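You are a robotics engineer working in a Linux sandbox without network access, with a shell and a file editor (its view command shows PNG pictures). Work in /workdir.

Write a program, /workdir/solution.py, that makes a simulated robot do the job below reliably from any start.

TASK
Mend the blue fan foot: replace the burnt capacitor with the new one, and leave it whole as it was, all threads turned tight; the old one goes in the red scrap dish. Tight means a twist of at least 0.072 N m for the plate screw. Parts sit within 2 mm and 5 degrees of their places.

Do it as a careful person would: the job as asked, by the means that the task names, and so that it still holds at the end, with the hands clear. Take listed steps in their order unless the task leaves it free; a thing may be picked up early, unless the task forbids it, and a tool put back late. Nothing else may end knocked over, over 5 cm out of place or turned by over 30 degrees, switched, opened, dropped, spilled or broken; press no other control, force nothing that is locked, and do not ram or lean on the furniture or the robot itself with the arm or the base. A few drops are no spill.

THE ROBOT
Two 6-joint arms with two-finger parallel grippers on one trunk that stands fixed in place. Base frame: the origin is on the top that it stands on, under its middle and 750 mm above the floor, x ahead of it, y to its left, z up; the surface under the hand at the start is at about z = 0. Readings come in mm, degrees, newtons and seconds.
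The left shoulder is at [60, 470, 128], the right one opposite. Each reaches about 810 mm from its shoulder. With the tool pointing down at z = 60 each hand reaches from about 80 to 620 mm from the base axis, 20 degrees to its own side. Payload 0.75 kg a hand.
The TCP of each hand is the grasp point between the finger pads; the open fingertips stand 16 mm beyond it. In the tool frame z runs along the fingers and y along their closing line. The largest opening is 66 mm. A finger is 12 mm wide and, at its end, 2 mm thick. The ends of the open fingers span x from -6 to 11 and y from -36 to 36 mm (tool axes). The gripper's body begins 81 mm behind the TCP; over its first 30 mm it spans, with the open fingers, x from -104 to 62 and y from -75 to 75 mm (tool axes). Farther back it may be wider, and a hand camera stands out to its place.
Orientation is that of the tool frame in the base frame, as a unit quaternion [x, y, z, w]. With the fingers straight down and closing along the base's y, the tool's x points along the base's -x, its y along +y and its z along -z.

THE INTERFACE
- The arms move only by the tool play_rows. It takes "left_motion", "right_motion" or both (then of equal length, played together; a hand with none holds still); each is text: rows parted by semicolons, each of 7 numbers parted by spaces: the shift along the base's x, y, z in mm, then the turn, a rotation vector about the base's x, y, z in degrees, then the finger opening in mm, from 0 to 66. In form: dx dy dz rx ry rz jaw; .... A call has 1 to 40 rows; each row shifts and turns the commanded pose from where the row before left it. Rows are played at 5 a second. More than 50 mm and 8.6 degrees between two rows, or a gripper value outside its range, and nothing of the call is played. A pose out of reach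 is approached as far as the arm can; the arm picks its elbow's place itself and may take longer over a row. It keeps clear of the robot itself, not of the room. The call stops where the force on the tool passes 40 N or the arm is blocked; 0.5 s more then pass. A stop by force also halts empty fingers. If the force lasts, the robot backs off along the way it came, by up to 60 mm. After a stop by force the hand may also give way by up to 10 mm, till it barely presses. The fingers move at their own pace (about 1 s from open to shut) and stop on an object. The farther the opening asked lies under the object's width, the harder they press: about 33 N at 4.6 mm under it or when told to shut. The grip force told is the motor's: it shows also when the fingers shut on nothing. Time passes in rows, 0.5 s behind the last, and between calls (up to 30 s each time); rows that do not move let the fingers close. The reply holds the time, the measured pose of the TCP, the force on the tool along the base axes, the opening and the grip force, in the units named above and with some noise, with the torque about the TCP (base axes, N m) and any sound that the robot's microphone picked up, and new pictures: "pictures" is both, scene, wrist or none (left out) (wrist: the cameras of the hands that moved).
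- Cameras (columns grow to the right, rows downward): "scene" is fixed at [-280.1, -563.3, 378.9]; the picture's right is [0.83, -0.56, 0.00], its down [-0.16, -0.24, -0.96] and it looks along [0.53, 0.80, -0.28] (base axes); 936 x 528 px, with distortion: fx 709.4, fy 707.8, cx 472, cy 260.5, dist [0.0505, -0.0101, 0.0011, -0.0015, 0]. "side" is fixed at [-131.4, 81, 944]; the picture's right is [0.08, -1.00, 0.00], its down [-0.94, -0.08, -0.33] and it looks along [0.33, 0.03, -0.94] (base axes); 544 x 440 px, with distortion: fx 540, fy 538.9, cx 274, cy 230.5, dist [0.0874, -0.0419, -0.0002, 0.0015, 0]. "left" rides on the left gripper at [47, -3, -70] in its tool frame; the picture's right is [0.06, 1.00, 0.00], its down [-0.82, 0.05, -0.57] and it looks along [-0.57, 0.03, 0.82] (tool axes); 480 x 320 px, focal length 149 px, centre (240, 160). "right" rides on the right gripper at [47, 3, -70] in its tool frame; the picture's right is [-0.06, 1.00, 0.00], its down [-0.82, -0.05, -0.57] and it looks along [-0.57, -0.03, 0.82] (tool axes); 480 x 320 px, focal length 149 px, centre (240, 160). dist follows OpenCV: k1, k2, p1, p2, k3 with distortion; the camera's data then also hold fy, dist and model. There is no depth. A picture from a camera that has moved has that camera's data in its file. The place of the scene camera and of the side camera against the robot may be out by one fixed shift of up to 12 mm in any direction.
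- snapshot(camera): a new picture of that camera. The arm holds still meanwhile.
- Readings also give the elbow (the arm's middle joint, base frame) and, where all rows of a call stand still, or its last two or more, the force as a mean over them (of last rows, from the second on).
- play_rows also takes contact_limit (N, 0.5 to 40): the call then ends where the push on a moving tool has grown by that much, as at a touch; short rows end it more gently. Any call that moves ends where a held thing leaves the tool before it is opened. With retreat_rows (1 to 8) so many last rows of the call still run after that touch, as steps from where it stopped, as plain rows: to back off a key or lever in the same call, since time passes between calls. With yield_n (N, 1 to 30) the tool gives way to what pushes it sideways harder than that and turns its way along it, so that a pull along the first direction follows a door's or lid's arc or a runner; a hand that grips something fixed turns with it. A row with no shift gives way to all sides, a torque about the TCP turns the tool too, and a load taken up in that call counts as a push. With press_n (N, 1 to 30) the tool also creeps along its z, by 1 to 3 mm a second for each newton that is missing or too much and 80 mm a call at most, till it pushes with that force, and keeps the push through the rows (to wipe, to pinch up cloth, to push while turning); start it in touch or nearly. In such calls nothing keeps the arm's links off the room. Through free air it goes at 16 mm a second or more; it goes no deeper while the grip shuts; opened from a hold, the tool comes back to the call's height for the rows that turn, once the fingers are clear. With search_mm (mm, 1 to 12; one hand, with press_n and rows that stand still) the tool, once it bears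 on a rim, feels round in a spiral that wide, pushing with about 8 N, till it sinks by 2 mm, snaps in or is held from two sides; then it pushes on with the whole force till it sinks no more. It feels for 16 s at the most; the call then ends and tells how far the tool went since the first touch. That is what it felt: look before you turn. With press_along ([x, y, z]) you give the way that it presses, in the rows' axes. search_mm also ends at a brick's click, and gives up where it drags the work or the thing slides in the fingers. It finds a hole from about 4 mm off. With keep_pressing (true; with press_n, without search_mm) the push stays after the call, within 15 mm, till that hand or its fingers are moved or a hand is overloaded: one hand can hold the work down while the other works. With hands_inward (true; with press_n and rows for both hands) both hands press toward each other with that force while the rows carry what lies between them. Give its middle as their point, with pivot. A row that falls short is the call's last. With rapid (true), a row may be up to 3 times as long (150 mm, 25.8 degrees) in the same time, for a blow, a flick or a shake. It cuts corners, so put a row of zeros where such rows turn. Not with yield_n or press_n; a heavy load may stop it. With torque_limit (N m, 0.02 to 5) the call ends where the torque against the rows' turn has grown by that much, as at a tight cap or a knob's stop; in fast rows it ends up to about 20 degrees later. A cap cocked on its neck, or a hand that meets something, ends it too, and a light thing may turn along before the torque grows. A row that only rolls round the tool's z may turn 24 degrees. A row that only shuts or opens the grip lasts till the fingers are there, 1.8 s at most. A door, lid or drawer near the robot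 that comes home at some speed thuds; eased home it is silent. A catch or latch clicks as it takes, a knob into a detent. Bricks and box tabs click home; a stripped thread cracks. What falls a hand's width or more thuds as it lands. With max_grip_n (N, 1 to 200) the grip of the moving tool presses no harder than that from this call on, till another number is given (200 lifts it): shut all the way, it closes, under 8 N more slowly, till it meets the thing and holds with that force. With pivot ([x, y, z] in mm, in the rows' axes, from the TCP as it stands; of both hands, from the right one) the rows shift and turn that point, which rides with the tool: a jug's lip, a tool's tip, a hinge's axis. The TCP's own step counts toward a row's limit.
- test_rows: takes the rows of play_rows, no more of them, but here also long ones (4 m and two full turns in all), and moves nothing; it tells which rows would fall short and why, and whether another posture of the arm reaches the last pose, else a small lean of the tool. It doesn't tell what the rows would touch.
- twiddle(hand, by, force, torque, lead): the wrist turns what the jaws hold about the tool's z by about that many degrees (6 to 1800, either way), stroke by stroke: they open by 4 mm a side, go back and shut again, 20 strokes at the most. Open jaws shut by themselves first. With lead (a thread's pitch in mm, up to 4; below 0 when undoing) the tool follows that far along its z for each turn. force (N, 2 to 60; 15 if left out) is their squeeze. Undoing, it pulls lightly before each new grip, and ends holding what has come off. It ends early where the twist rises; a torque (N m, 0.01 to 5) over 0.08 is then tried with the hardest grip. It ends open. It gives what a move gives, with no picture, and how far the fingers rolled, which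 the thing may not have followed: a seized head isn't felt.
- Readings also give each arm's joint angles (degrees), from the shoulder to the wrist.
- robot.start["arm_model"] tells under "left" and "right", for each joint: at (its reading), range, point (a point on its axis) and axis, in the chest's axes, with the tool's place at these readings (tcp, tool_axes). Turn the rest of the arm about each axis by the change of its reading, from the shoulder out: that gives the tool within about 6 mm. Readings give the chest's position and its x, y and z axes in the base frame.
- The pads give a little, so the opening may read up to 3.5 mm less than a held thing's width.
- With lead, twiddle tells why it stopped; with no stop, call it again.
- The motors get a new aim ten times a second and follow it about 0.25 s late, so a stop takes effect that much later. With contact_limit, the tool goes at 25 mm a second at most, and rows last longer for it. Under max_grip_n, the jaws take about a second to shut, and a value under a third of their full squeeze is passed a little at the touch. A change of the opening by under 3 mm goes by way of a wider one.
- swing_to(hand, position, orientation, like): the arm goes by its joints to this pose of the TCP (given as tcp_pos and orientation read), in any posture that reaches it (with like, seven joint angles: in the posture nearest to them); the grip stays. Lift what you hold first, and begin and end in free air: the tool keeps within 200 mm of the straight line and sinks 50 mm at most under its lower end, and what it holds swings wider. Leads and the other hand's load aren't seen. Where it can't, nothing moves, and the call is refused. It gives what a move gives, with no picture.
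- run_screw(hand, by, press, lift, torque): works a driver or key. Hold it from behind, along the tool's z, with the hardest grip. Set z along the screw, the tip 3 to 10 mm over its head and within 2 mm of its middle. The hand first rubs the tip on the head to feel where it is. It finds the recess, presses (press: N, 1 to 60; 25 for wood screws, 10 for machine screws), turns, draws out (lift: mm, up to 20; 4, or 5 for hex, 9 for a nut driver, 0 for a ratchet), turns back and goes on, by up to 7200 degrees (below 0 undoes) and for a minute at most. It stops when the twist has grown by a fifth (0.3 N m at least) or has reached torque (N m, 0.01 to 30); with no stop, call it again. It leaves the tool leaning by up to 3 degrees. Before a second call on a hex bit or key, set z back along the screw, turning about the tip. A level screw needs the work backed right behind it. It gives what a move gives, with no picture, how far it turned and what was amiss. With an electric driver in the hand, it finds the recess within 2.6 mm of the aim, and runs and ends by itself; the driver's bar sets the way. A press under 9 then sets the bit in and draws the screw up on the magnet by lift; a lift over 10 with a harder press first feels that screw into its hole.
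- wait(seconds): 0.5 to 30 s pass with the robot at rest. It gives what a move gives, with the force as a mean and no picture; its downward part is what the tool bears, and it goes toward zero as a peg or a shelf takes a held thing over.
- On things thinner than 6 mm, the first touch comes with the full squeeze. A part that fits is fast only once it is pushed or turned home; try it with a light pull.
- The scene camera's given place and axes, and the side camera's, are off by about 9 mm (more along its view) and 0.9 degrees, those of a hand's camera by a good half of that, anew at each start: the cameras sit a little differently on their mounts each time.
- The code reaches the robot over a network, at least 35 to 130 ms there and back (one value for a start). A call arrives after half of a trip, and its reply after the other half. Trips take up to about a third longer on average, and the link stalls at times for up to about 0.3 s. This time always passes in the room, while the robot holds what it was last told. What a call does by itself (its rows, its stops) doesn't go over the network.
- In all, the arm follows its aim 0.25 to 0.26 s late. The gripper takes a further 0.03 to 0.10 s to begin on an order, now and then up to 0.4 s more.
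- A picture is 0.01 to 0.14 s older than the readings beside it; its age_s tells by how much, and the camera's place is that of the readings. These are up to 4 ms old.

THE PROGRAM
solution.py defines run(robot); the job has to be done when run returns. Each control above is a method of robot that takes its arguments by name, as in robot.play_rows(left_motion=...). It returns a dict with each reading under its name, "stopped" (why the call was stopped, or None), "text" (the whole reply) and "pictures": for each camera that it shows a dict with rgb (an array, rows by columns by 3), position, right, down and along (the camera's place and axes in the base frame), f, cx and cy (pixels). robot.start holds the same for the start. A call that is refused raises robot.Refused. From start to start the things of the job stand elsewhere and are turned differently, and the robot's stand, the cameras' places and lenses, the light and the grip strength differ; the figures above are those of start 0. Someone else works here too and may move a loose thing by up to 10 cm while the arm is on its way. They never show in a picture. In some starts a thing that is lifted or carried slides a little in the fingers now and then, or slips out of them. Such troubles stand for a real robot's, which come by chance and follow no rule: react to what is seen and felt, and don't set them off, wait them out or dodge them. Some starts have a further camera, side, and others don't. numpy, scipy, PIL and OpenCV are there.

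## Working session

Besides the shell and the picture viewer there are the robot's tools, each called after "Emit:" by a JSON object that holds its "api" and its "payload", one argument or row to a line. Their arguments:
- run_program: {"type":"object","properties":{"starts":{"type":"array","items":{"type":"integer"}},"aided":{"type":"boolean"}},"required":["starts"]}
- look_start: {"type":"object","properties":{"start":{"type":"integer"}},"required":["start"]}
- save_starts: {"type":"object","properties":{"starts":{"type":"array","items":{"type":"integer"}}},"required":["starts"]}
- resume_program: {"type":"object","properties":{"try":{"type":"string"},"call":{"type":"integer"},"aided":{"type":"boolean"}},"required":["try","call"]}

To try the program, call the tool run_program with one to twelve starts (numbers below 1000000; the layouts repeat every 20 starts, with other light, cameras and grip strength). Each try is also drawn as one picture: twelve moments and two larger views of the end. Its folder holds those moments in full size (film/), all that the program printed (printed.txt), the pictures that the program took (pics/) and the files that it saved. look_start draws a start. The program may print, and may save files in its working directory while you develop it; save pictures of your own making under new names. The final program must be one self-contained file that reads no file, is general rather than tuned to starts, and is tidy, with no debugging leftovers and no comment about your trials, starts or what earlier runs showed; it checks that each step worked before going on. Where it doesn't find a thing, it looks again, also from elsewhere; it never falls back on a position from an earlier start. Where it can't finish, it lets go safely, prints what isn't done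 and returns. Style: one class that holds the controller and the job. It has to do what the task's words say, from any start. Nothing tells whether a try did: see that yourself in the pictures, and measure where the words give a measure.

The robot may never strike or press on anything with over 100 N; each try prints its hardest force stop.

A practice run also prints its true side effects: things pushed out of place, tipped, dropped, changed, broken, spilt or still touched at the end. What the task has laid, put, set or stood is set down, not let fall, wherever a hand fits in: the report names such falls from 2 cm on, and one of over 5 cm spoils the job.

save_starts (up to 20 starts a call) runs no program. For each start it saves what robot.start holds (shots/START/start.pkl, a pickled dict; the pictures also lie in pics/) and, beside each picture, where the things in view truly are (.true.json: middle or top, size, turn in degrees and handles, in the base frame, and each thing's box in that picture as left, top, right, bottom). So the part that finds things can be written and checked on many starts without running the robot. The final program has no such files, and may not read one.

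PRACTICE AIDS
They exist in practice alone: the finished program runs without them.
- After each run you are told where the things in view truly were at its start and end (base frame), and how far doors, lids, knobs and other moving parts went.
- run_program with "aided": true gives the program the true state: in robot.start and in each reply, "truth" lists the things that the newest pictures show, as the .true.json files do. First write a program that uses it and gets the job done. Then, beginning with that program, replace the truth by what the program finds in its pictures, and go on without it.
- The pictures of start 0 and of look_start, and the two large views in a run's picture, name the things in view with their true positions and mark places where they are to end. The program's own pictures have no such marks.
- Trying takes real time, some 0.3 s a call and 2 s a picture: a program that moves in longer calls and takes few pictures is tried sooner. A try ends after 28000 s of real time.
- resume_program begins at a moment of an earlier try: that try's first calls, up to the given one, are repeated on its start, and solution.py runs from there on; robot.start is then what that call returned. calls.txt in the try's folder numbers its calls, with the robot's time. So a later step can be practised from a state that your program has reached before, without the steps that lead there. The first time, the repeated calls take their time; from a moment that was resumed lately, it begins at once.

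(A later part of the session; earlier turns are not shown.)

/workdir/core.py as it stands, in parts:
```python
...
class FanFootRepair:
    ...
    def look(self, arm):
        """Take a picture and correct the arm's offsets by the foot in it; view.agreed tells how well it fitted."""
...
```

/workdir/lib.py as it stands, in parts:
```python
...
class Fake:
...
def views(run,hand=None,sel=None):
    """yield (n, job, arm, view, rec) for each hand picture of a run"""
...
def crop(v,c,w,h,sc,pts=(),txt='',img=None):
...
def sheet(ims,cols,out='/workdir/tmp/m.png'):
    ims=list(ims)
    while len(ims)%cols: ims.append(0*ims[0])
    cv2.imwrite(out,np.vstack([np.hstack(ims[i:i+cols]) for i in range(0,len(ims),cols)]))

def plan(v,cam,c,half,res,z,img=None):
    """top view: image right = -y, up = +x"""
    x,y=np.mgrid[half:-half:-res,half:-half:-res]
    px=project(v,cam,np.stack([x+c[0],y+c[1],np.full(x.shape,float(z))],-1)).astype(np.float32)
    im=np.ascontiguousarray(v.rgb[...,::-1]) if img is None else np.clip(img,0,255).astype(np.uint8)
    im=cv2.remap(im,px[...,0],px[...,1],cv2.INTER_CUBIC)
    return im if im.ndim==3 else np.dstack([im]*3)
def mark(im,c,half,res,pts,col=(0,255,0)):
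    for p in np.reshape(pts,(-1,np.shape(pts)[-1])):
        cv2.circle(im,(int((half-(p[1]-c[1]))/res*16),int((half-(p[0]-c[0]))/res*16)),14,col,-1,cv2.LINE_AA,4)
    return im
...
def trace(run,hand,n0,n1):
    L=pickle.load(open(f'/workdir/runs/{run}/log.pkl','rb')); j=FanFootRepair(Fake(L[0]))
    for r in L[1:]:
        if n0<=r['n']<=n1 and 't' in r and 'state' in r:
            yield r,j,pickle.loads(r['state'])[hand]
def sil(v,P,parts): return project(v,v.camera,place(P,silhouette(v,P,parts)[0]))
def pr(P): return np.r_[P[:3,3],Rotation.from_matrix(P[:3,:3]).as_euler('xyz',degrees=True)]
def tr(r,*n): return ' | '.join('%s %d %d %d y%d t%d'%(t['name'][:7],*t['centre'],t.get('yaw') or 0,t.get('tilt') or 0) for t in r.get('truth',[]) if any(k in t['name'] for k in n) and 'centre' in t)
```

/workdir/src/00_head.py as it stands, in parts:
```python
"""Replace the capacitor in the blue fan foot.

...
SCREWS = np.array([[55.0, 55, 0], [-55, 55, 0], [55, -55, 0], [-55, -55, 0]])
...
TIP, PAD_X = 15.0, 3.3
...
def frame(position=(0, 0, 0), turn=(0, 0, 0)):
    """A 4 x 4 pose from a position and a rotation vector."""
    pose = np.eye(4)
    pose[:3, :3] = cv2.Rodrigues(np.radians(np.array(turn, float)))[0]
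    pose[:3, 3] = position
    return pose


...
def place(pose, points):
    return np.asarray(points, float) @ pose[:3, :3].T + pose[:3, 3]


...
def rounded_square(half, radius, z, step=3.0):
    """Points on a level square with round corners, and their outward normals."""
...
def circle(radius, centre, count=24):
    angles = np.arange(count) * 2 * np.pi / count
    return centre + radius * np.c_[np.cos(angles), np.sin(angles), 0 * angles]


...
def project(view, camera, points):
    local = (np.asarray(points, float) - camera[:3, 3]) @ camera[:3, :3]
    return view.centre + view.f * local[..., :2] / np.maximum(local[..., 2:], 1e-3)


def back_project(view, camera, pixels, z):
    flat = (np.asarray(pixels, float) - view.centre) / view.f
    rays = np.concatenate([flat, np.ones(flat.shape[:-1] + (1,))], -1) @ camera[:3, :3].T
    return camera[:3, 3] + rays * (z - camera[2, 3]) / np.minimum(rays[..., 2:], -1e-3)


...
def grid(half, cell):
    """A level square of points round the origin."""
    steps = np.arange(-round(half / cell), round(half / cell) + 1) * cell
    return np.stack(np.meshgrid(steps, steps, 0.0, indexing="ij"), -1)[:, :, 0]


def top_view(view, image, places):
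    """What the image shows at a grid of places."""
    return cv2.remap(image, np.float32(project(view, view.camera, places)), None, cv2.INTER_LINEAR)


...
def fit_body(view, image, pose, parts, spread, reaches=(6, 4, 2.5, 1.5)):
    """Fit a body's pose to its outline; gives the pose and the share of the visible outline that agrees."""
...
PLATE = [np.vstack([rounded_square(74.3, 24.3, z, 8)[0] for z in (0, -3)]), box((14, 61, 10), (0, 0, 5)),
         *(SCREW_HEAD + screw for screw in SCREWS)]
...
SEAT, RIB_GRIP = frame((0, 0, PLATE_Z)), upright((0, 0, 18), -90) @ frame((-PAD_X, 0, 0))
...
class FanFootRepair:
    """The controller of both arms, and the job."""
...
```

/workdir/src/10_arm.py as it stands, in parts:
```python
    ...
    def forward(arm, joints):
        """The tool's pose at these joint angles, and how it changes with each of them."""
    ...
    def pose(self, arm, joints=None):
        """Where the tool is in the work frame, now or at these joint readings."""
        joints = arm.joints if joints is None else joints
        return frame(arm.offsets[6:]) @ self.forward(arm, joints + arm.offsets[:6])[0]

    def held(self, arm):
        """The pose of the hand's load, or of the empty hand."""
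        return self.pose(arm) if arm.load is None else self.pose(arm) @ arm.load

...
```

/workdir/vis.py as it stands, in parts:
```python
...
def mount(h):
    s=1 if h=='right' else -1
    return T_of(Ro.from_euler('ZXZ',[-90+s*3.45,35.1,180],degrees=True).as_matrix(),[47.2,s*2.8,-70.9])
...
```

```bash
cd /workdir && grep -A1 weight runs/034_start208/dbg.txt | cut -c1-200; cat > tmp/a.py <<'E'
from lib import *
ims=[]
for s,ns in ((201,(260,262)),(223,(282,284)),(225,(299,320))):
    for n,j,a,v,r in views('034_start%d'%s,None,ns):
        ims.append(crop(v,(240,150),260,240,1.5,txt='%d %d'%(s,n)))
for s,ns in ((200,(357,359,386)),(229,(327,351,372))):
    for n,j,a,v,r in views('034_start%d'%s,None,ns):
        ims.append(cv2.resize(crop(v,(240,150),390,360,1,[sil(v,j.held(a),PLATE)[::4]] if a.load is not None else [],txt='%d %d'%(s,n)),(390,360)))
sheet(ims,4)
for run,h,n0,n1,k in (('034_start225','right',300,310,'new cap'),('034_start229','left',339,349,'bottom'),('034_start200','left',359,372,'plate')):
  for r,j,a in trace(run,h,n0,n1):
    print(r['n'],j.held(a)[:3,3],a.force,a.opening,tr(r,k).replace('plate s',''))
E
./py tmp/a.py
```

```text
weight [-1.50  5.30 -4.80] blue fa 186 -36 31 y-88 t1
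#211 look left 0.89 [-0.01  0.15 -0.02 -0.02 -0.08  0.08]
300 [136.23  30.73  55.18] [-0.30  0.20 -0.90] 30.0 new cap 320 -15 13 y-86 t0
301 [137.94  32.59  41.53] [-0.60  0.10 -0.40] 30.0 new cap 320 -15 13 y-86 t0
302 [137.23  31.82  40.34] [1.90 2.30 0.00] 30.0 new cap 320 -15 13 y-86 t0
303 [136.51  30.96  36.83] [2.20 2.50 0.30] 30.0 new cap 320 -15 13 y-86 t0
304 [136.40  31.94  34.85] [1.50 1.70 0.90] 30.0 new cap 320 -15 13 y-86 t0
305 [136.50  32.14  33.47] [0.80 2.00 0.40] 30.0 new cap 320 -15 13 y-86 t0
306 [137.10  31.74  31.38] [-0.20  1.70  0.50] 30.0 new cap 320 -15 13 y-86 t0
307 [136.97  31.22  28.59] [-0.30  0.40  0.90] 30.0 new cap 320 -15 13 y-86 t0
308 [136.88  31.15  28.48] [1.60 0.90 8.00] 30.0 new cap 320 -15 13 y-86 t0
309 [136.88  31.23  28.46] [-1.10 -4.80  2.50] 29.9 new cap 320 -15 13 y-86 t0
310 [136.80  31.26  28.46] [-1.40 -3.20  2.50] 29.9 new cap 320 -15 13 y-86 t0
339 [ 0.22 -4.03 93.21] [-0.20 -1.50  0.20] 33.7 bottom  186 -40 56 y-88 t1
340 [ 0.18 -3.86 76.75] [-0.10 -0.70  0.40] 33.7 bottom  186 -40 56 y-88 t1
341 [ 0.18 -3.86 76.75] [ 0.20 -1.10  0.60] 33.7 bottom  186 -40 56 y-88 t1
342 [ 0.17 -4.11 76.05] [ 0.70 -3.30  1.50] 33.7 bottom  186 -40 56 y-88 t1
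343 [-0.10 -3.02 73.17] [ 0.40 -3.60  0.70] 33.7 bottom  186 -40 56 y-88 t1
344 [-0.32 -2.80 71.46] [ 0.80 -3.80  1.00] 33.7 bottom  186 -40 56 y-88 t1
345 [-0.41 -2.08 67.87] [ 0.80 -1.50 -0.70] 33.7 bottom  186 -40 56 y-88 t1
346 [-0.33 -2.60 67.45] [ 0.50 -2.70  5.30] 33.7 bottom  186 -40 56 y-88 t1
347 [ 0.04 -3.74 67.61] [ 0.30 -1.40 -0.20] 33.7 bottom  185 -40 55 y-88 t0
348 [ 0.04 -3.74 67.61] [ 0.70 -0.60  0.50] 33.7 bottom  185 -40 55 y-88 t0
349 [-0.09 -2.43 95.06] [ 0.00  3.60 -0.60] 33.7 bottom  185 -40 55 y-88 t0
360 [ 1.20  1.64 65.87] [-0.20 -1.60 -3.10] 13.6 bottom  188 -38 69 y-87 t2 |  130 15 62 y78 t2 |  240 20 64 y5 t2 |  136 -94 58 y-7 t2 |  245 -88 60 y29 t2
361 [ 0.21  0.22 63.41] [ 0.80 -1.90 -0.70] 13.6 bottom  187 -39 66 y-87 t2 |  129 13 59 y78 t2 |  239 18 61 y5 t2 |  136 -96 57 y-7 t2 |  245 -90 59 y29 t2
362 [-0.40  0.14 60.31] [ 0.40 -1.50 -2.10] 13.6 bottom  186 -39 63 y-87 t2 |  128 13 56 y78 t2 |  238 18 58 y5 t2 |  134 -96 55 y-6 t11 |  244 -90 56 y29 t2
363 [-0.58  0.01 57.11] [ 1.20 -2.10  0.20] 13.6 bottom  186 -39 60 y-87 t1 |  129 14 55 y78 t5 |  239 18 54 y5 t2 |  133 -96 55 y-4 t25 |  243 -92 55 y29 t19
364 [-0.50 -0.11 57.03] [ 0.50 -0.50  0.40] 13.6 bottom  186 -39 60 y-87 t1 |  129 14 55 y78 t6 |  240 18 53 y6 t1 |  133 -96 55 y-4 t24 |  243 -92 55 y30 t20
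365 [-0.17 -0.05 55.53] [ 0.60 -1.90  1.50] 13.6 bottom  186 -39 58 y-87 t0 |  129 14 55 y78 t10 |  240 18 52 y6 t0 |  133 -96 55 y-4 t25 |  243 -92 54 y30 t22
366 [-0.07 -0.03 55.33] [ 0.10 -2.50  1.30] 13.6 bottom  186 -39 58 y-87 t0 |  129 14 55 y78 t11 |  240 18 52 y6 t0 |  133 -96 55 y-4 t25 |  243 -92 54 y30 t23
367 [ 0.02  0.21 54.03] [-0.30 -3.70  3.20] 13.6 bottom  186 -39 57 y-87 t2 |  131 17 53 y106 t66 |  240 18 52 y6 t0 |  133 -96 55 y-3 t27 |  243 -92 54 y30 t23
368 [-0.07  0.27 53.84] [ 0.10 -4.10  6.70] 13.6 bottom  186 -39 57 y-87 t2 |  131 17 53 y106 t66 |  240 18 52 y6 t0 |  133 -96 55 y-3 t28 |  243 -92 54 y30 t24
369 [-0.06  0.27 53.64] [-0.10 -2.10  2.50] 13.6 bottom  186 -39 56 y-87 t2 |  131 17 53 y107 t66 |  240 18 52 y6 t0 |  133 -96 55 y-3 t28 |  243 -93 54 y30 t26
370 [ 0.28 -4.66 67.92] [ 1.40 -2.20  1.30] 21.8 bottom  186 -39 56 y-87 t2 |  131 17 53 y107 t66 |  240 18 52 y6 t0 |  133 -96 55 y-3 t29 |  243 -93 54 y30 t26
371 [ 1.00 -4.78 94.28] [ 0.40 -4.10 -0.20] 21.8 bottom  186 -39 56 y-87 t2 |  131 17 53 y107 t66 |  240 18 52 y6 t0 |  133 -96 55 y-3 t29 |  243 -93 54 y30 t26
372 [ 0.91 -3.34 85.05] [ 1.50 -5.80  0.50] 33.6 bottom  186 -39 56 y-87 t2 |  131 17 53 y107 t66 |  240 18 52 y6 t0 |  133 -96 55 y-3 t29 |  243 -93 54 y30 t26
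```

View /workdir/tmp/m.png

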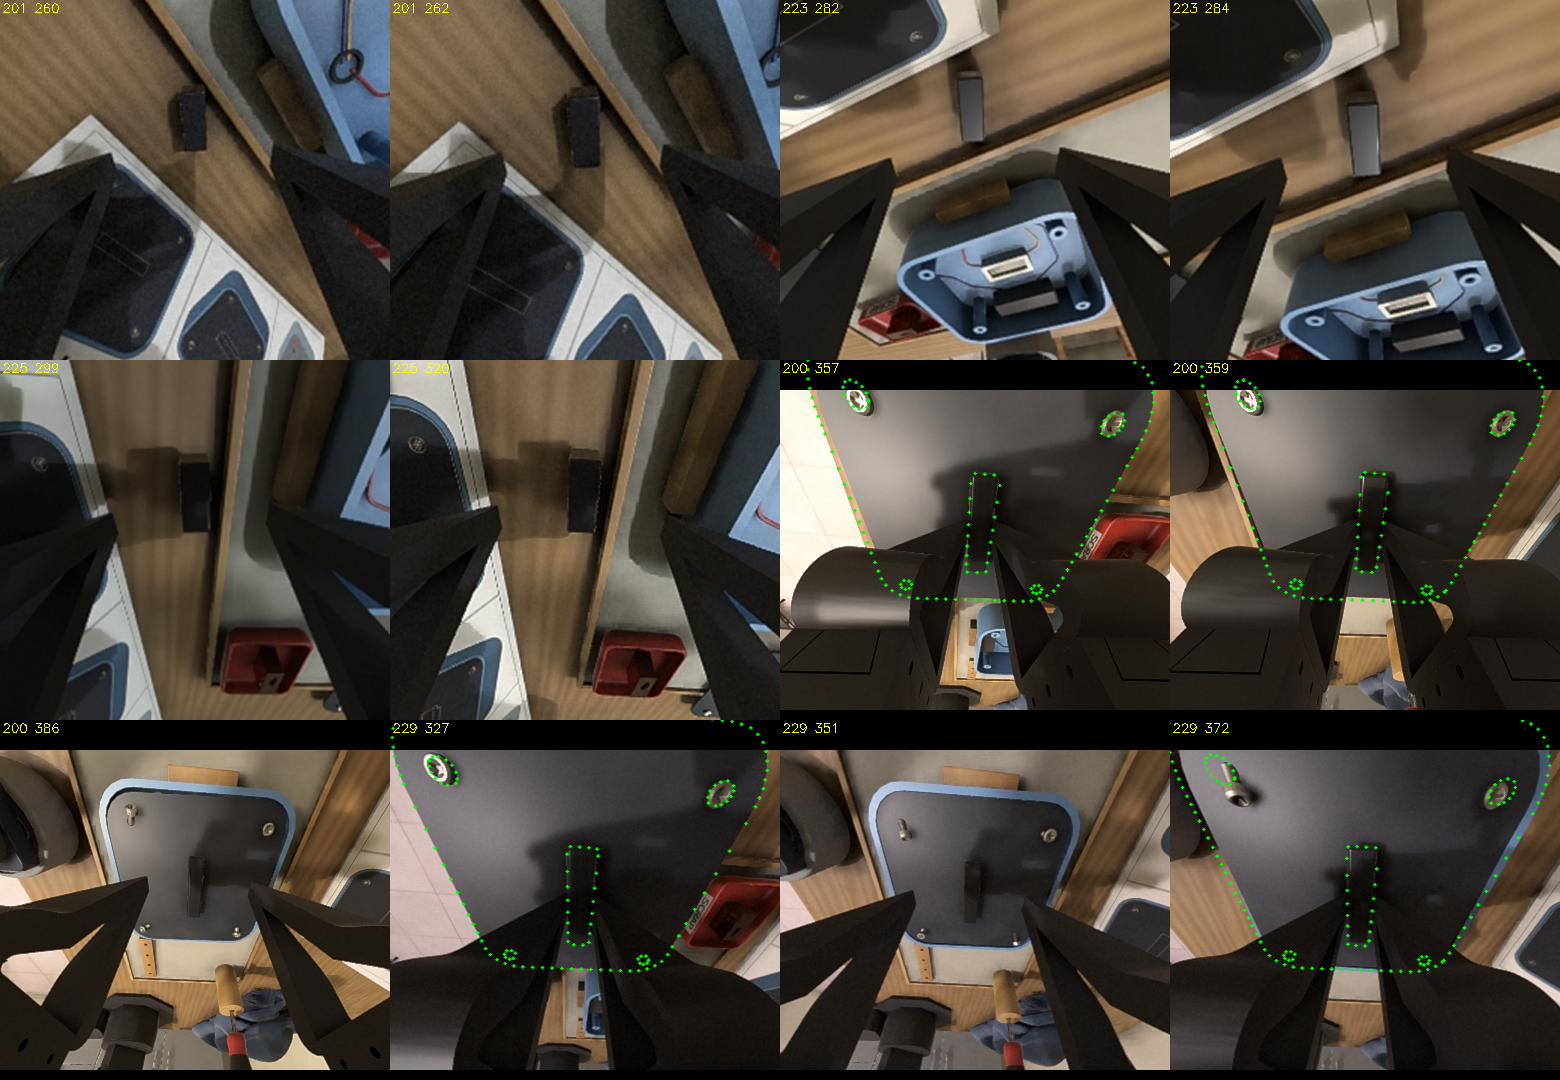

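```bash
cd /workdir && cat > tmp/seat.py <<'E'
from lib import *
for run in sys.argv[1:]:
    L=pickle.load(open(f'runs/{run}/log.pkl','rb')); j=FanFootRepair(Fake(L[0])); ref=[]; off=False; k=0; E=[]
    def scr(r):
        S=np.array([t['centre'] for t in r['truth'] if t['name'].startswith('plate s')],float); return S
    for r in L[1:]:
        if 't' not in r or 'state' not in r: continue
        st=pickle.loads(r['state']); a=st['left']; S=scr(r)
        if not off:
            if st['plate'] is not None: off=True
            elif len(S)==4 and a.load is not None and S[:,2].max()<54: ref=S
            continue
        if a.load is None or len(S)!=4 or not len(ref) or abs(S-ref)[:,:2].max()>9: continue
        H=j.held(a)
        if 55<H[2,3]<68:
            d=(S-ref)[:,:2]; c=ref[:,:2]-ref[:,:2].mean(0); yaw=np.degrees(np.sum(c[:,0]*d[:,1]-c[:,1]*d[:,0])/np.sum(c*c))
            t=np.linalg.lstsq(np.c_[c[:,1],-c[:,0],np.ones(4)],S[:,2],rcond=None)[0]
            if H[2,3]>59: E.append(np.r_[pr(H),d.mean(0),t[2]+4.3,np.degrees(t[:2]),yaw])
            T=[int(t['tilt']) for t in r['truth'] if t['name'].startswith('plate s')]
        if H[2,3]<55: break
    if E: m=np.mean(E,0); print(run,'est',m[:6],'true',m[6:],T)
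E
./py tmp/seat.py 033_start21{1,2} 034_start2{00,18,22,29,34,39}
```

```text
033_start211 est [ 0.39  0.07 64.12 -0.07 -0.04  0.00] true [ 1.33  0.00 65.22 -0.43  0.08  0.35] [1, 1, 1, 1]
033_start212 est [ 0.63  0.89 64.89  0.40  0.06  0.14] true [-0.88  1.31 65.92  0.13  0.00 -0.08] [0, 0, 0, 0]
034_start200 est [ 0.50  1.15 64.12  0.59 -0.08  0.31] true [ 1.44  0.56 63.86  1.38 -1.09  2.03] [11, 0, 25, 23]
034_start218 est [-0.46  0.58 64.60  0.44  0.14  0.12] true [-1.38  0.25 65.80  0.00  0.00  0.85] [1, 1, 1, 1]
034_start229 est [-0.34  1.27 64.48  0.64  0.37 -0.04] true [-1.67  2.00 65.63  0.51  0.19  0.01] [15, 0, 0, 20]
034_start234 est [-0.25  0.07 64.61  0.35  0.17 -0.32] true [ 1.40  0.90 65.75  0.15  0.47 -0.20] [0, 0, 0, 0]
034_start239 est [-0.77  1.02 63.30  0.79  0.47 -0.26] true [-0.88  0.50 63.93  1.42  0.43  0.07] [1, 1, 0, 0]
```

```bash
cd /workdir && cat > tmp/held.py <<'E'
from lib import *
D=[]
for run in sorted(os.path.basename(p) for p in glob.glob('runs/03[3-9]_*')):
    for n,j,a,v,r in views(run,'left'):
        if a.load is not None and abs(a.opening-13.7)<0.8 and any(t['name'].startswith('bottom') and np.linalg.norm(np.array(t['centre'])-r0)<45 for r0 in [j.forward(a,a.joints)[0][:3,3]] for t in r['truth']):
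            D.append((run[:3]+run[9:],n,v,j.pose(a),a.load.copy(),a.mount.copy(),r['truth']))
pickle.dump(D,open('tmp/held.pkl','wb')); print(len(D))
E
./py tmp/held.py; cat > tmp/a.py <<'E'
from lib import *
D=pickle.load(open('tmp/held.pkl','rb')); ims=[]
for run,n,v,P,load,m,T in D:
    if (run,n) in(('034200',359),('034229',329)) or (run=='034218' and n>320):
        H=P@np.linalg.inv(RIB_GRIP); cam=np.linalg.inv(H)@v.camera
        im=plan(v,cam,(0,0),95,0.25,0); mark(im,(0,0),95,0.25,rounded_square(74.3,24.3,0,6)[0]); 
        ims.append(np.clip(im*1.5,0,255).astype(np.uint8)[:,:520])
sheet(ims[:3],3)
E
./py tmp/a.py
```

```text
55
```

View /workdir/tmp/m.png

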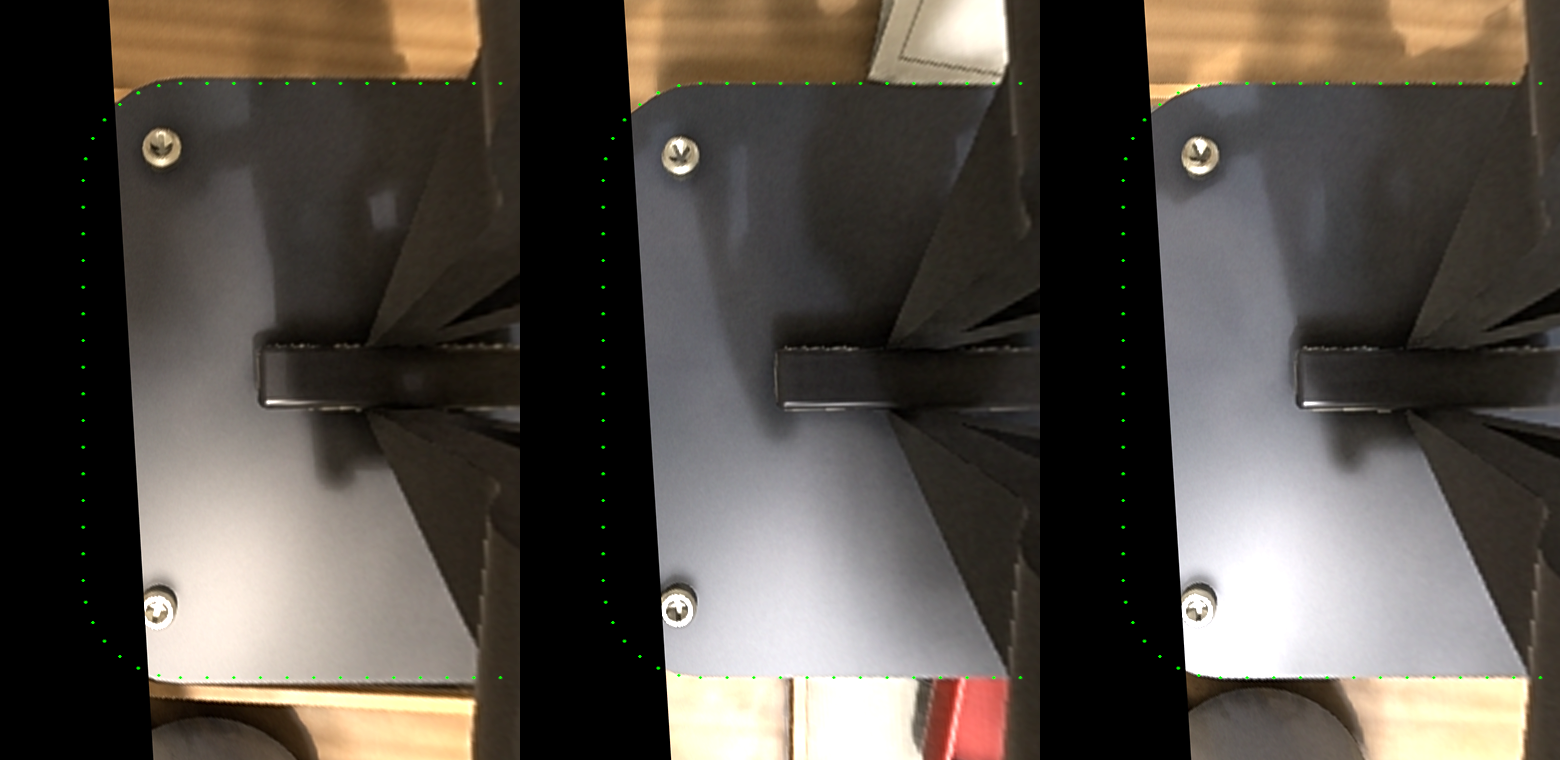

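```bash
cd /workdir && cat > tmp/a.py <<'E'
from lib import *
import time
D=pickle.load(open('tmp/held.pkl','rb')); ims=[]; last=None
def fit(v,P,parts,spread):
    pads=P@frame((PAD_X,0,TIP-4)); inside=np.linalg.inv(pads)@P@np.linalg.inv(RIB_GRIP); ps=[place(inside,p) for p in parts]
    f,ag=max((fit_body(v,v.colour,pads@frame((x,0,z)),ps,spread,(3,2,1.5)) for x in(-3,0,3) for z in(-3,0,3)),key=lambda q:q[1])
    f,ag=fit_body(v,v.colour,f,ps,spread,(1.5,1.5))
    return pr(RIB_GRIP@np.linalg.inv(P)@f@inside),ag
t=time.time()
for run,n,v,P,load,m,T in D:
    if run[:3]=='033' and run[3:] not in('211','212'): continue
    a,ag=fit(v,P,PLATE,(3,.3,3,.4,2,.4)); b,bg=fit(v,P,PLATE[:2],(3,.3,3,.4,2,.4)); c,cg=fit(v,P,PLATE[:1],(3,.3,3,.4,2,.4))
    print(run,n,a,'%.2f'%ag,'| rib',(b-a)[[0,1,5]],'%.2f'%bg,'| slab',(c-a)[[0,1,5]],'%.2f'%cg)
print(time.time()-t)
E
./py tmp/a.py | tail -32
```

```text
034200 459 [-0.05  0.23  1.41  0.19  0.36 -0.38] 0.68 | rib [-0.20  0.19 -0.27] 0.89 | slab [ 0.10 -0.67  0.63] 0.90
034200 515 [ 0.24 -3.28 -0.72 -2.42  0.51 -0.11] 0.68 | rib [ 0.01 -0.28  0.13] 0.84 | slab [-0.29 -0.49  0.28] 0.94
034200 517 [ 0.24 -3.38 -0.13 -3.01  0.65 -0.36] 0.64 | rib [ 0.13 -0.31  0.57] 0.80 | slab [-0.22 -0.67  0.74] 0.83
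034201 194 [ 0.40  0.26 -1.07  0.03  0.32  0.31] 0.76 | rib [ 0.03 -1.46 -0.15] 0.90 | slab [-0.36 -0.93 -0.22] 1.00
034201 196 [ 0.42  0.20 -1.15 -0.00  0.47  0.00] 0.75 | rib [-0.16 -0.59 -0.12] 0.83 | slab [-0.40 -0.62 -0.10] 0.99
034218 191 [ 0.56 -0.61 -0.94  0.93 -0.50 -0.15] 0.84 | rib [-0.16 -0.33  0.35] 0.91 | slab [-0.10 -0.62  0.27] 0.98
034218 193 [ 0.42 -0.60 -1.06  1.02 -0.51 -0.29] 0.82 | rib [ 0.04 -0.47  0.21] 0.89 | slab [-0.02 -0.42  0.16] 0.99
034218 330 [ 0.37 -0.28 -0.14  0.11  0.41 -0.04] 0.79 | rib [-0.13  0.40 -0.14] 0.92 | slab [-0.37  0.27 -0.13] 0.97
034218 332 [ 0.20  0.47  0.00 -0.08  0.41 -0.19] 0.79 | rib [ 0.01 -0.17  0.25] 0.91 | slab [-0.20 -0.78  0.26] 1.00
034222 191 [ 0.31 -2.91 -1.34 -0.09  0.42 -0.18] 0.76 | rib [-0.05  0.27  0.14] 0.90 | slab [-0.38  0.09  0.19] 0.98
034222 193 [ 0.27 -2.68 -1.42 -0.35  0.27  0.04] 0.82 | rib [-0.01  0.04 -0.13] 0.91 | slab [-0.34  0.09 -0.15] 0.97
034222 327 [0.01 1.27 0.91 0.24 0.08 0.28] 0.84 | rib [-0.10 -0.01 -0.27] 0.96 | slab [-0.19 -0.20 -0.24] 0.99
034222 329 [0.26 1.35 1.01 0.23 0.31 0.33] 0.79 | rib [-0.11  0.03 -0.27] 0.93 | slab [-0.35 -0.03 -0.26] 1.00
034223 214 [0.32 0.20 0.75 0.57 0.47 0.19] 0.83 | rib [-0.01  0.03 -0.21] 0.94 | slab [-0.41 -0.08 -0.28] 0.99
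034223 216 [0.25 0.19 0.67 0.57 0.44 0.12] 0.76 | rib [-0.08 -0.10 -0.42] 0.87 | slab [-0.29 -0.35 -0.38] 0.96
034225 231 [ 0.38 -2.15  0.23  0.20  0.42 -0.29] 0.78 | rib [-0.13  0.78  0.21] 0.92 | slab [-0.39  0.73  0.15] 1.00
034225 233 [-0.02 -1.56  0.26 -0.02  0.08 -0.38] 0.84 | rib [0.09 0.01 0.10] 0.91 | slab [ 0.07 -0.08  0.08] 0.99
034229 189 [ 0.44 -1.33  0.77 -0.93  0.09  0.20] 0.82 | rib [ 0.02 -0.40 -0.11] 0.93 | slab [-0.37 -0.26 -0.16] 1.00
034229 191 [ 0.20 -1.62  0.62 -0.74 -0.00 -0.25] 0.85 | rib [0.14 0.04 0.13] 0.93 | slab [-0.02  0.11  0.12] 1.00
034229 327 [ 0.28 -0.23  0.29  0.24  0.32 -0.09] 0.77 | rib [ 0.06 -0.01  0.26] 0.87 | slab [-0.17  0.17  0.31] 0.98
034229 329 [ 0.39 -0.23  0.36  0.31  0.46  0.01] 0.84 | rib [ 0.02 -0.00  0.18] 0.93 | slab [-0.43  0.14  0.16] 0.99
034229 370 [ 0.63 -1.54 -2.24  0.74  0.65  0.37] 0.76 | rib [-0.29  0.96 -0.24] 0.91 | slab [-0.68  1.08 -0.30] 0.99
034229 372 [ 0.61 -2.17 -1.57  0.05  0.29  0.66] 0.67 | rib [-0.07  1.80  0.34] 0.91 | slab [-0.59  1.58  0.37] 0.97
034234 201 [-0.02 -0.98 -0.10  0.44 -0.22  0.17] 0.83 | rib [-0.20  0.17 -0.12] 0.91 | slab [-0.15  0.21 -0.15] 0.97
034234 203 [ 0.34 -0.56 -0.09  0.08  0.26 -0.19] 0.71 | rib [-0.25 -0.14  0.15] 0.86 | slab [-0.58 -0.22  0.16] 0.89
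034234 333 [-0.20 -0.28  0.08  0.10 -0.41  0.47] 0.73 | rib [-0.01  0.15 -0.11] 0.86 | slab [-0.12  0.15 -0.13] 0.96
034234 335 [-0.55 -0.15  0.05  0.13 -0.63  0.38] 0.75 | rib [-0.00  0.14 -0.12] 0.90 | slab [ 0.23  0.20 -0.14] 0.98
034239 194 [ 0.00  0.25 -0.93  0.46 -0.11 -0.09] 0.82 | rib [ 0.12 -0.08  0.08] 0.94 | slab [ 0.04 -0.33  0.04] 1.00
034239 196 [-0.24  0.51 -0.99  0.24 -0.38  0.02] 0.78 | rib [ 0.26 -0.38 -0.23] 0.94 | slab [ 0.27 -0.44 -0.23] 0.99
034239 321 [-0.06  0.06  1.99  0.19 -0.51  0.30] 0.76 | rib [ 0.03 -0.12 -0.51] 0.88 | slab [ 0.08  0.74 -1.15] 0.94
034239 323 [ 0.24  0.09  1.89  0.33 -0.27  0.42] 0.79 | rib [ 0.07 -0.24 -0.05] 0.93 | slab [-0.03 -0.53 -0.06] 0.99
64.26060009002686
```

```bash
cd /workdir && cat > tmp/a.py <<'E'
from lib import *
for run,h,n0,n1,k in (('034_start229','left',328,338,'plate'),):
  for r,j,a in trace(run,h,n0,n1):
    print(r['n'],pr(j.held(a)),tr(r,k,'blue fan').replace('plate s',''))
ims=[]
for s,ns in ((229,range(398,490)),(200,range(552,625))):
    for n,j,a,v,r in list(views('034_start%d'%s,'left',ns))[:3]:
        print(s,n,tr(r,'plate s').replace('plate s',''))
        for c in SCREWS[:2]:
            im=plan(v,v.camera,c,25,0.2,51); mark(im,c,25,.2,[c]); cv2.putText(im,'%d %d'%(s,n),(2,12),0,.42,(0,255,255)); ims.append(im)
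sheet(ims,6)
E
./py tmp/a.py
```

```text
328 [ 0.15  3.73 66.77  1.26  0.41  0.04] bottom  186 -37 71 y-88 t1 |  128 16 65 y-125 t1 |  239 19 64 y15 t1 |  134 -93 63 y-39 t1 |  243 -88 62 y18 t1 | blue fa 186 -41 30 y-88 t0
330 [-2.04  1.79 63.42  0.86  0.48 -0.07] bottom  184 -39 68 y-88 t1 |  126 15 61 y-126 t1 |  237 17 61 y14 t1 |  131 -95 60 y-39 t1 |  240 -91 59 y18 t1 | blue fa 186 -41 30 y-88 t0
331 [ 0.88 -1.70 63.25 -0.19  0.22 -0.10] bottom  187 -42 68 y-88 t0 |  129 11 60 y-126 t0 |  240 14 60 y14 t0 |  134 -99 60 y-39 t0 |  243 -94 61 y18 t0 | blue fa 186 -41 30 y-88 t0
332 [ 0.14  0.98 58.26  0.32  0.32 -0.09] bottom  186 -39 62 y-88 t0 |  128 14 55 y-126 t0 |  239 16 55 y14 t0 |  133 -96 55 y-39 t1 |  243 -92 55 y18 t2 | blue fa 186 -41 30 y-88 t0
333 [-0.97  0.61 55.84  0.19  0.24 -0.10] bottom  185 -40 60 y-88 t0 |  129 12 55 y-127 t12 |  239 16 53 y13 t0 |  133 -98 53 y-51 t0 |  242 -94 55 y16 t18 | blue fa 186 -41 30 y-88 t0
334 [-0.83  0.68 55.43  0.16  0.18 -0.11] bottom  185 -40 60 y-88 t0 |  129 12 55 y-127 t15 |  239 16 52 y13 t0 |  133 -98 52 y-51 t0 |  243 -94 55 y17 t20 | blue fa 186 -41 30 y-88 t0
335 [-0.93  0.43 53.11 -0.00  0.14 -0.13] bottom  185 -40 57 y-88 t1 |  129 12 54 y-127 t18 |  239 16 52 y13 t0 |  133 -98 52 y-51 t0 |  243 -95 54 y17 t39 | blue fa 186 -41 30 y-88 t0
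336 [-0.84  0.44 53.20 -0.03  0.13 -0.12] bottom  185 -40 57 y-88 t1 |  129 12 54 y-127 t18 |  239 16 52 y13 t0 |  133 -98 52 y-51 t0 |  243 -95 54 y17 t39 | blue fa 186 -41 30 y-88 t0
337 [ -1.28  -2.22  70.94 179.77   0.27  89.88] bottom  186 -40 56 y-88 t1 |  129 12 54 y-127 t19 |  239 16 52 y13 t0 |  133 -98 52 y-51 t0 |  243 -97 53 y17 t62 | blue fa 186 -41 30 y-88 t0
338 [ -0.72  -3.55  99.45 179.77   0.20  89.94] bottom  186 -40 56 y-88 t1 |  129 12 54 y-127 t19 |  239 16 52 y13 t0 |  133 -98 52 y-51 t0 |  243 -97 53 y17 t62 | blue fa 186 -41 30 y-88 t0
229 399  131 9 52 y-150 t61 |  240 16 52 y12 t0 |  133 -97 52 y-52 t0 |  244 -97 52 y16 t60
229 422  132 13 52 y-155 t60 |  242 19 47 y-8 t0 |  134 -93 52 y-52 t0 |  244 -95 52 y25 t61
229 424  132 13 52 y-155 t60 |  242 19 47 y-8 t0 |  134 -93 52 y-52 t0 |  244 -95 52 y25 t61
200 553  131 23 53 y102 t62 |  243 21 52 y21 t62 |  132 -91 52 y4 t0 |  242 -89 52 y32 t0
200 555  131 23 53 y102 t62 |  243 21 52 y21 t62 |  132 -91 52 y4 t0 |  242 -89 52 y32 t0
200 557  131 23 53 y102 t62 |  243 21 52 y21 t62 |  132 -91 52 y4 t0 |  242 -89 52 y32 t0
```

View /workdir/tmp/m.png

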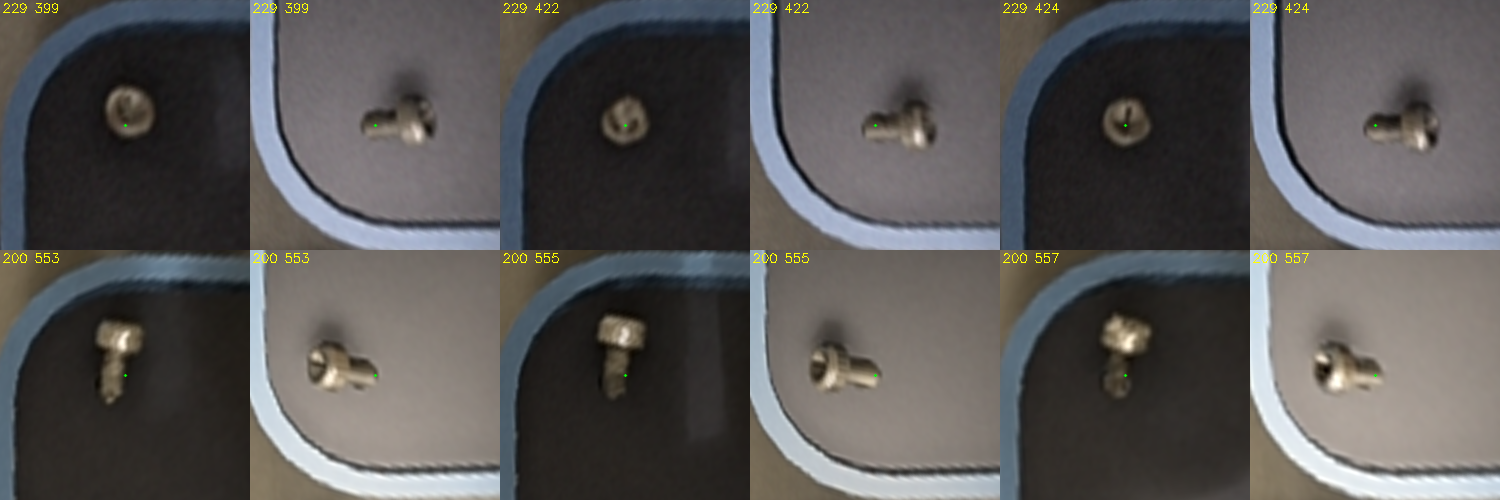

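```bash
cd /workdir && cat > tmp/scr.py <<'E'
from lib import *
D=[]
for run in sorted(os.path.basename(p) for p in glob.glob('runs/03[3-9]_*')):
    for n,j,a,v,r in views(run):
        P=j.pose(a)
        if a.load is None and j.plate is None and a.opening>60 and 105<P[2,3]<125 and abs(P[0,3])<25 and abs(P[1,3])<35 and n>40:
            v=j.look(a); T=[t for t in r['truth'] if t['name'].startswith('plate s')]; f=[t for t in r['truth'] if t['name'].startswith('blue fan')][0]
            for c in SCREWS[SCREWS[:,1]*a.side>0]:
                t=min(T,key=lambda t:np.linalg.norm(np.array(t['centre'][:2])-f['centre'][:2]-c[:2]))
                D.append((run[:3]+run[9:],n,SimpleNamespace(colour=v.colour,camera=v.camera,f=v.f,centre=v.centre,free=v.free),c,t['tilt']))
pickle.dump(D,open('tmp/scr.pkl','wb')); print(len(D))
E
./py tmp/scr.py; cat > tmp/a.py <<'E'
from lib import *
D=pickle.load(open('tmp/scr.pkl','rb')); R=[]
for run,n,v,c,t in D:
    places=grid(15,0.5)+c+[0,0,55]
    im=np.log(top_view(v,v.colour,places)+20)
    w=im[...,0]-im[...,2]; w=np.clip((w-np.median(w))/0.08,0,1)
    g=np.clip(np.hypot(*np.gradient(im[...,1]))/0.06-0.3,0,1)
    o=[]
    for f in (w,g,w+g):
        f=cv2.GaussianBlur(f,(0,0),5,borderType=0); h=places.reshape(-1,3)[f.argmax()]-c; o+=[np.hypot(*h[:2]),f.max()]
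    R.append([t]+o)
    if t>30: print(run,n,np.array(o),h[:2])
R=np.array(R); u=R[R[:,0]<30]; print(len(u),np.percentile(u[:,1:],[0,50,95,100],axis=0))
E
./py tmp/a.py
```

```text
404
034200 386 [4.72 0.90 5.32 0.77 4.72 1.66] [2.50 4.00]
034200 436 [5.59 0.94 5.02 0.86 5.02 1.80] [ 5.00 -0.50]
034200 436 [5.52 0.93 6.18 0.78 5.59 1.70] [1.00 5.50]
034200 485 [8.32 0.87 8.32 0.88 8.32 1.76] [ 7.00 -4.50]
034200 485 [4.72 0.90 5.15 0.81 4.72 1.71] [4.00 2.50]
034200 487 [7.21 0.87 7.91 0.89 7.21 1.76] [ 6.00 -4.00]
034200 487 [4.72 0.88 5.59 0.85 5.41 1.72] [4.50 3.00]
034200 493 [6.71 0.90 7.16 0.89 7.16 1.79] [ 6.50 -3.00]
034200 493 [5.66 0.89 6.40 0.81 6.02 1.69] [4.50 4.00]
034200 553 [4.74 0.90 5.59 0.90 5.22 1.79] [5.00 1.50]
034200 553 [8.54 0.89 8.94 0.79 8.73 1.67] [3.50 8.00]
034200 555 [5.52 0.88 6.02 0.88 6.02 1.76] [6.00 0.50]
034200 555 [7.91 0.87 8.94 0.83 8.54 1.69] [3.00 8.00]
034200 575 [6.08 0.89 6.02 0.89 6.02 1.78] [6.00 0.50]
034200 575 [6.67 0.87 7.43 0.81 7.28 1.67] [2.00 7.00]
034200 590 [5.22 0.94 2.69 0.79 3.81 1.71] [ 3.50 -1.50]
034200 590 [5.70 0.85 7.43 0.82 6.96 1.65] [2.50 6.50]
034200 604 [5.70 0.94 3.81 0.80 4.74 1.73] [ 4.50 -1.50]
034200 604 [6.18 0.87 7.16 0.82 6.96 1.67] [2.50 6.50]
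034200 619 [2.06 0.96 5.59 0.77 3.64 1.70] [-3.50  1.00]
034200 619 [5.59 0.85 7.43 0.82 6.80 1.65] [2.00 6.50]
034200 621 [2.06 0.96 6.18 0.75 3.64 1.67] [-3.50  1.00]
034200 621 [5.70 0.85 6.96 0.83 6.32 1.66] [2.00 6.00]
034229 351 [5.85 0.90 6.04 0.80 5.85 1.69] [ 2.00 -5.50]
034229 399 [6.04 0.90 7.38 0.81 6.71 1.69] [ 3.00 -6.00]
034229 422 [6.67 0.91 7.91 0.82 7.28 1.72] [ 2.00 -7.00]
034229 424 [6.67 0.88 7.62 0.85 7.28 1.71] [ 2.00 -7.00]
034229 439 [10.50  0.82 11.00  0.76 10.50  1.58] [  0.00 -10.50]
034229 454 [10.55  0.84 10.51  0.81 10.51  1.65] [ -0.50 -10.50]
034229 468 [11.54  0.82 11.28  0.76 11.40  1.57] [ -3.00 -11.00]
034229 482 [10.31  0.83  1.80  0.74 10.79  1.55] [ -2.50 -10.50]
034229 484 [10.44  0.86 11.18  0.78 10.79  1.62] [ -2.50 -10.50]
372 [[0.00 0.14 0.00 0.56 0.00 0.71]
 [1.12 0.90 1.50 0.74 1.12 1.60]
 [5.50 0.95 4.00 0.85 4.03 1.78]
 [6.02 0.97 5.52 0.89 5.02 1.81]]
```

```bash
cd /workdir && cat > tmp/a.py <<'E'
from lib import *
D=pickle.load(open('tmp/scr.pkl','rb')); R=[]; ims=[]
SCREW=[np.vstack([circle(r,(0,0,z)) for z in ends]) for r,ends in ((3.9,(-1.5,1.5)),(2,(-1.5,-12)))]
def see_screw(view,hole):
    places=grid(17,0.5)+hole+[0,0,55]
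    plan=np.log(top_view(view,view.colour,places)+20)
    warm=plan[...,0]-plan[...,2]
    metal=np.clip((warm-np.median(warm))/0.12,0,1)+np.clip(np.hypot(*np.gradient(plan[...,1]))/0.06-0.3,0,1)*G
    poses=[frame(hole+[0,0,z]) for z in (54,58)]+[frame(hole,(0,0,yaw))@frame((8.3,0,55),(0,62,0)) for yaw in range(0,360,10)]
    best=-1,None
    for pose in poses:
        shape=np.zeros(metal.shape,np.float32)
        for part in SCREW:
            cells=(back_project(view,view.camera,project(view,view.camera,place(pose,part)),55)-places[0,0])[:,1::-1]*2
            cv2.fillConvexPoly(shape,cv2.convexHull(np.int32(cells.round())),1)
        _,score,_,(j,i)=cv2.minMaxLoc(cv2.matchTemplate(metal,cv2.blur(shape,(3,3))[5:-5,5:-5],cv2.TM_CCOEFF_NORMED))
        if pose[2,2]>0.9: up=max(score,best[0])
        if score>best[0]: best=score,frame(((i-5)/2,(j-5)/2,0))@pose
    return (*best,up)
G=0.5
for run,n,v,c,t in D:
    sc,P,up=see_screw(v,c)
    if t>30 or P[2,2]<.9:
        print('%s/%d t%d %.2f %.2f;'%(run[3:],n,t,sc,up),end=' ')
        im=plan(v,v.camera,c,16,0.2,55,v.colour[...,::-1]*1.3); mark(im,c,16,.2,back_project(v,v.camera,sil(v,P,SCREW),55)[::2]); cv2.putText(im,'%d t%d'%(n,t),(2,12),0,.42,(0,255,255)); ims.append(im)
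    else: R.append(sc)
print(np.percentile(R,[0,5,50])); sheet(ims[:40],10)
E
./py tmp/a.py
```

```text
213/197 t0 0.72 0.70; 200/386 t66 0.92 0.69; 200/436 t64 0.79 0.70; 200/436 t63 0.90 0.67; 200/485 t61 0.74 0.58; 200/485 t67 0.88 0.72; 200/487 t61 0.78 0.63; 200/487 t67 0.89 0.70; 200/493 t61 0.80 0.68; 200/493 t67 0.91 0.70; 200/553 t62 0.82 0.72; 200/553 t62 0.92 0.48; 200/555 t62 0.78 0.70; 200/555 t62 0.92 0.53; 200/575 t62 0.81 0.71; 200/575 t62 0.92 0.60; 200/590 t75 0.77 0.72; 200/590 t62 0.91 0.67; 200/604 t75 0.79 0.72; 200/604 t62 0.92 0.66; 200/619 t82 0.74 0.71; 200/619 t62 0.90 0.65; 200/621 t82 0.73 0.71; 200/621 t62 0.90 0.66; 208/211 t0 0.66 0.66; 229/351 t61 0.92 0.63; 229/399 t61 0.92 0.59; 229/422 t60 0.90 0.59; 229/424 t60 0.91 0.57; 229/439 t75 0.72 0.29; 229/454 t75 0.74 0.30; 229/468 t75 0.72 0.32; 229/482 t75 0.73 0.33; 229/484 t75 0.77 0.38; [0.60 0.70 0.87]
```

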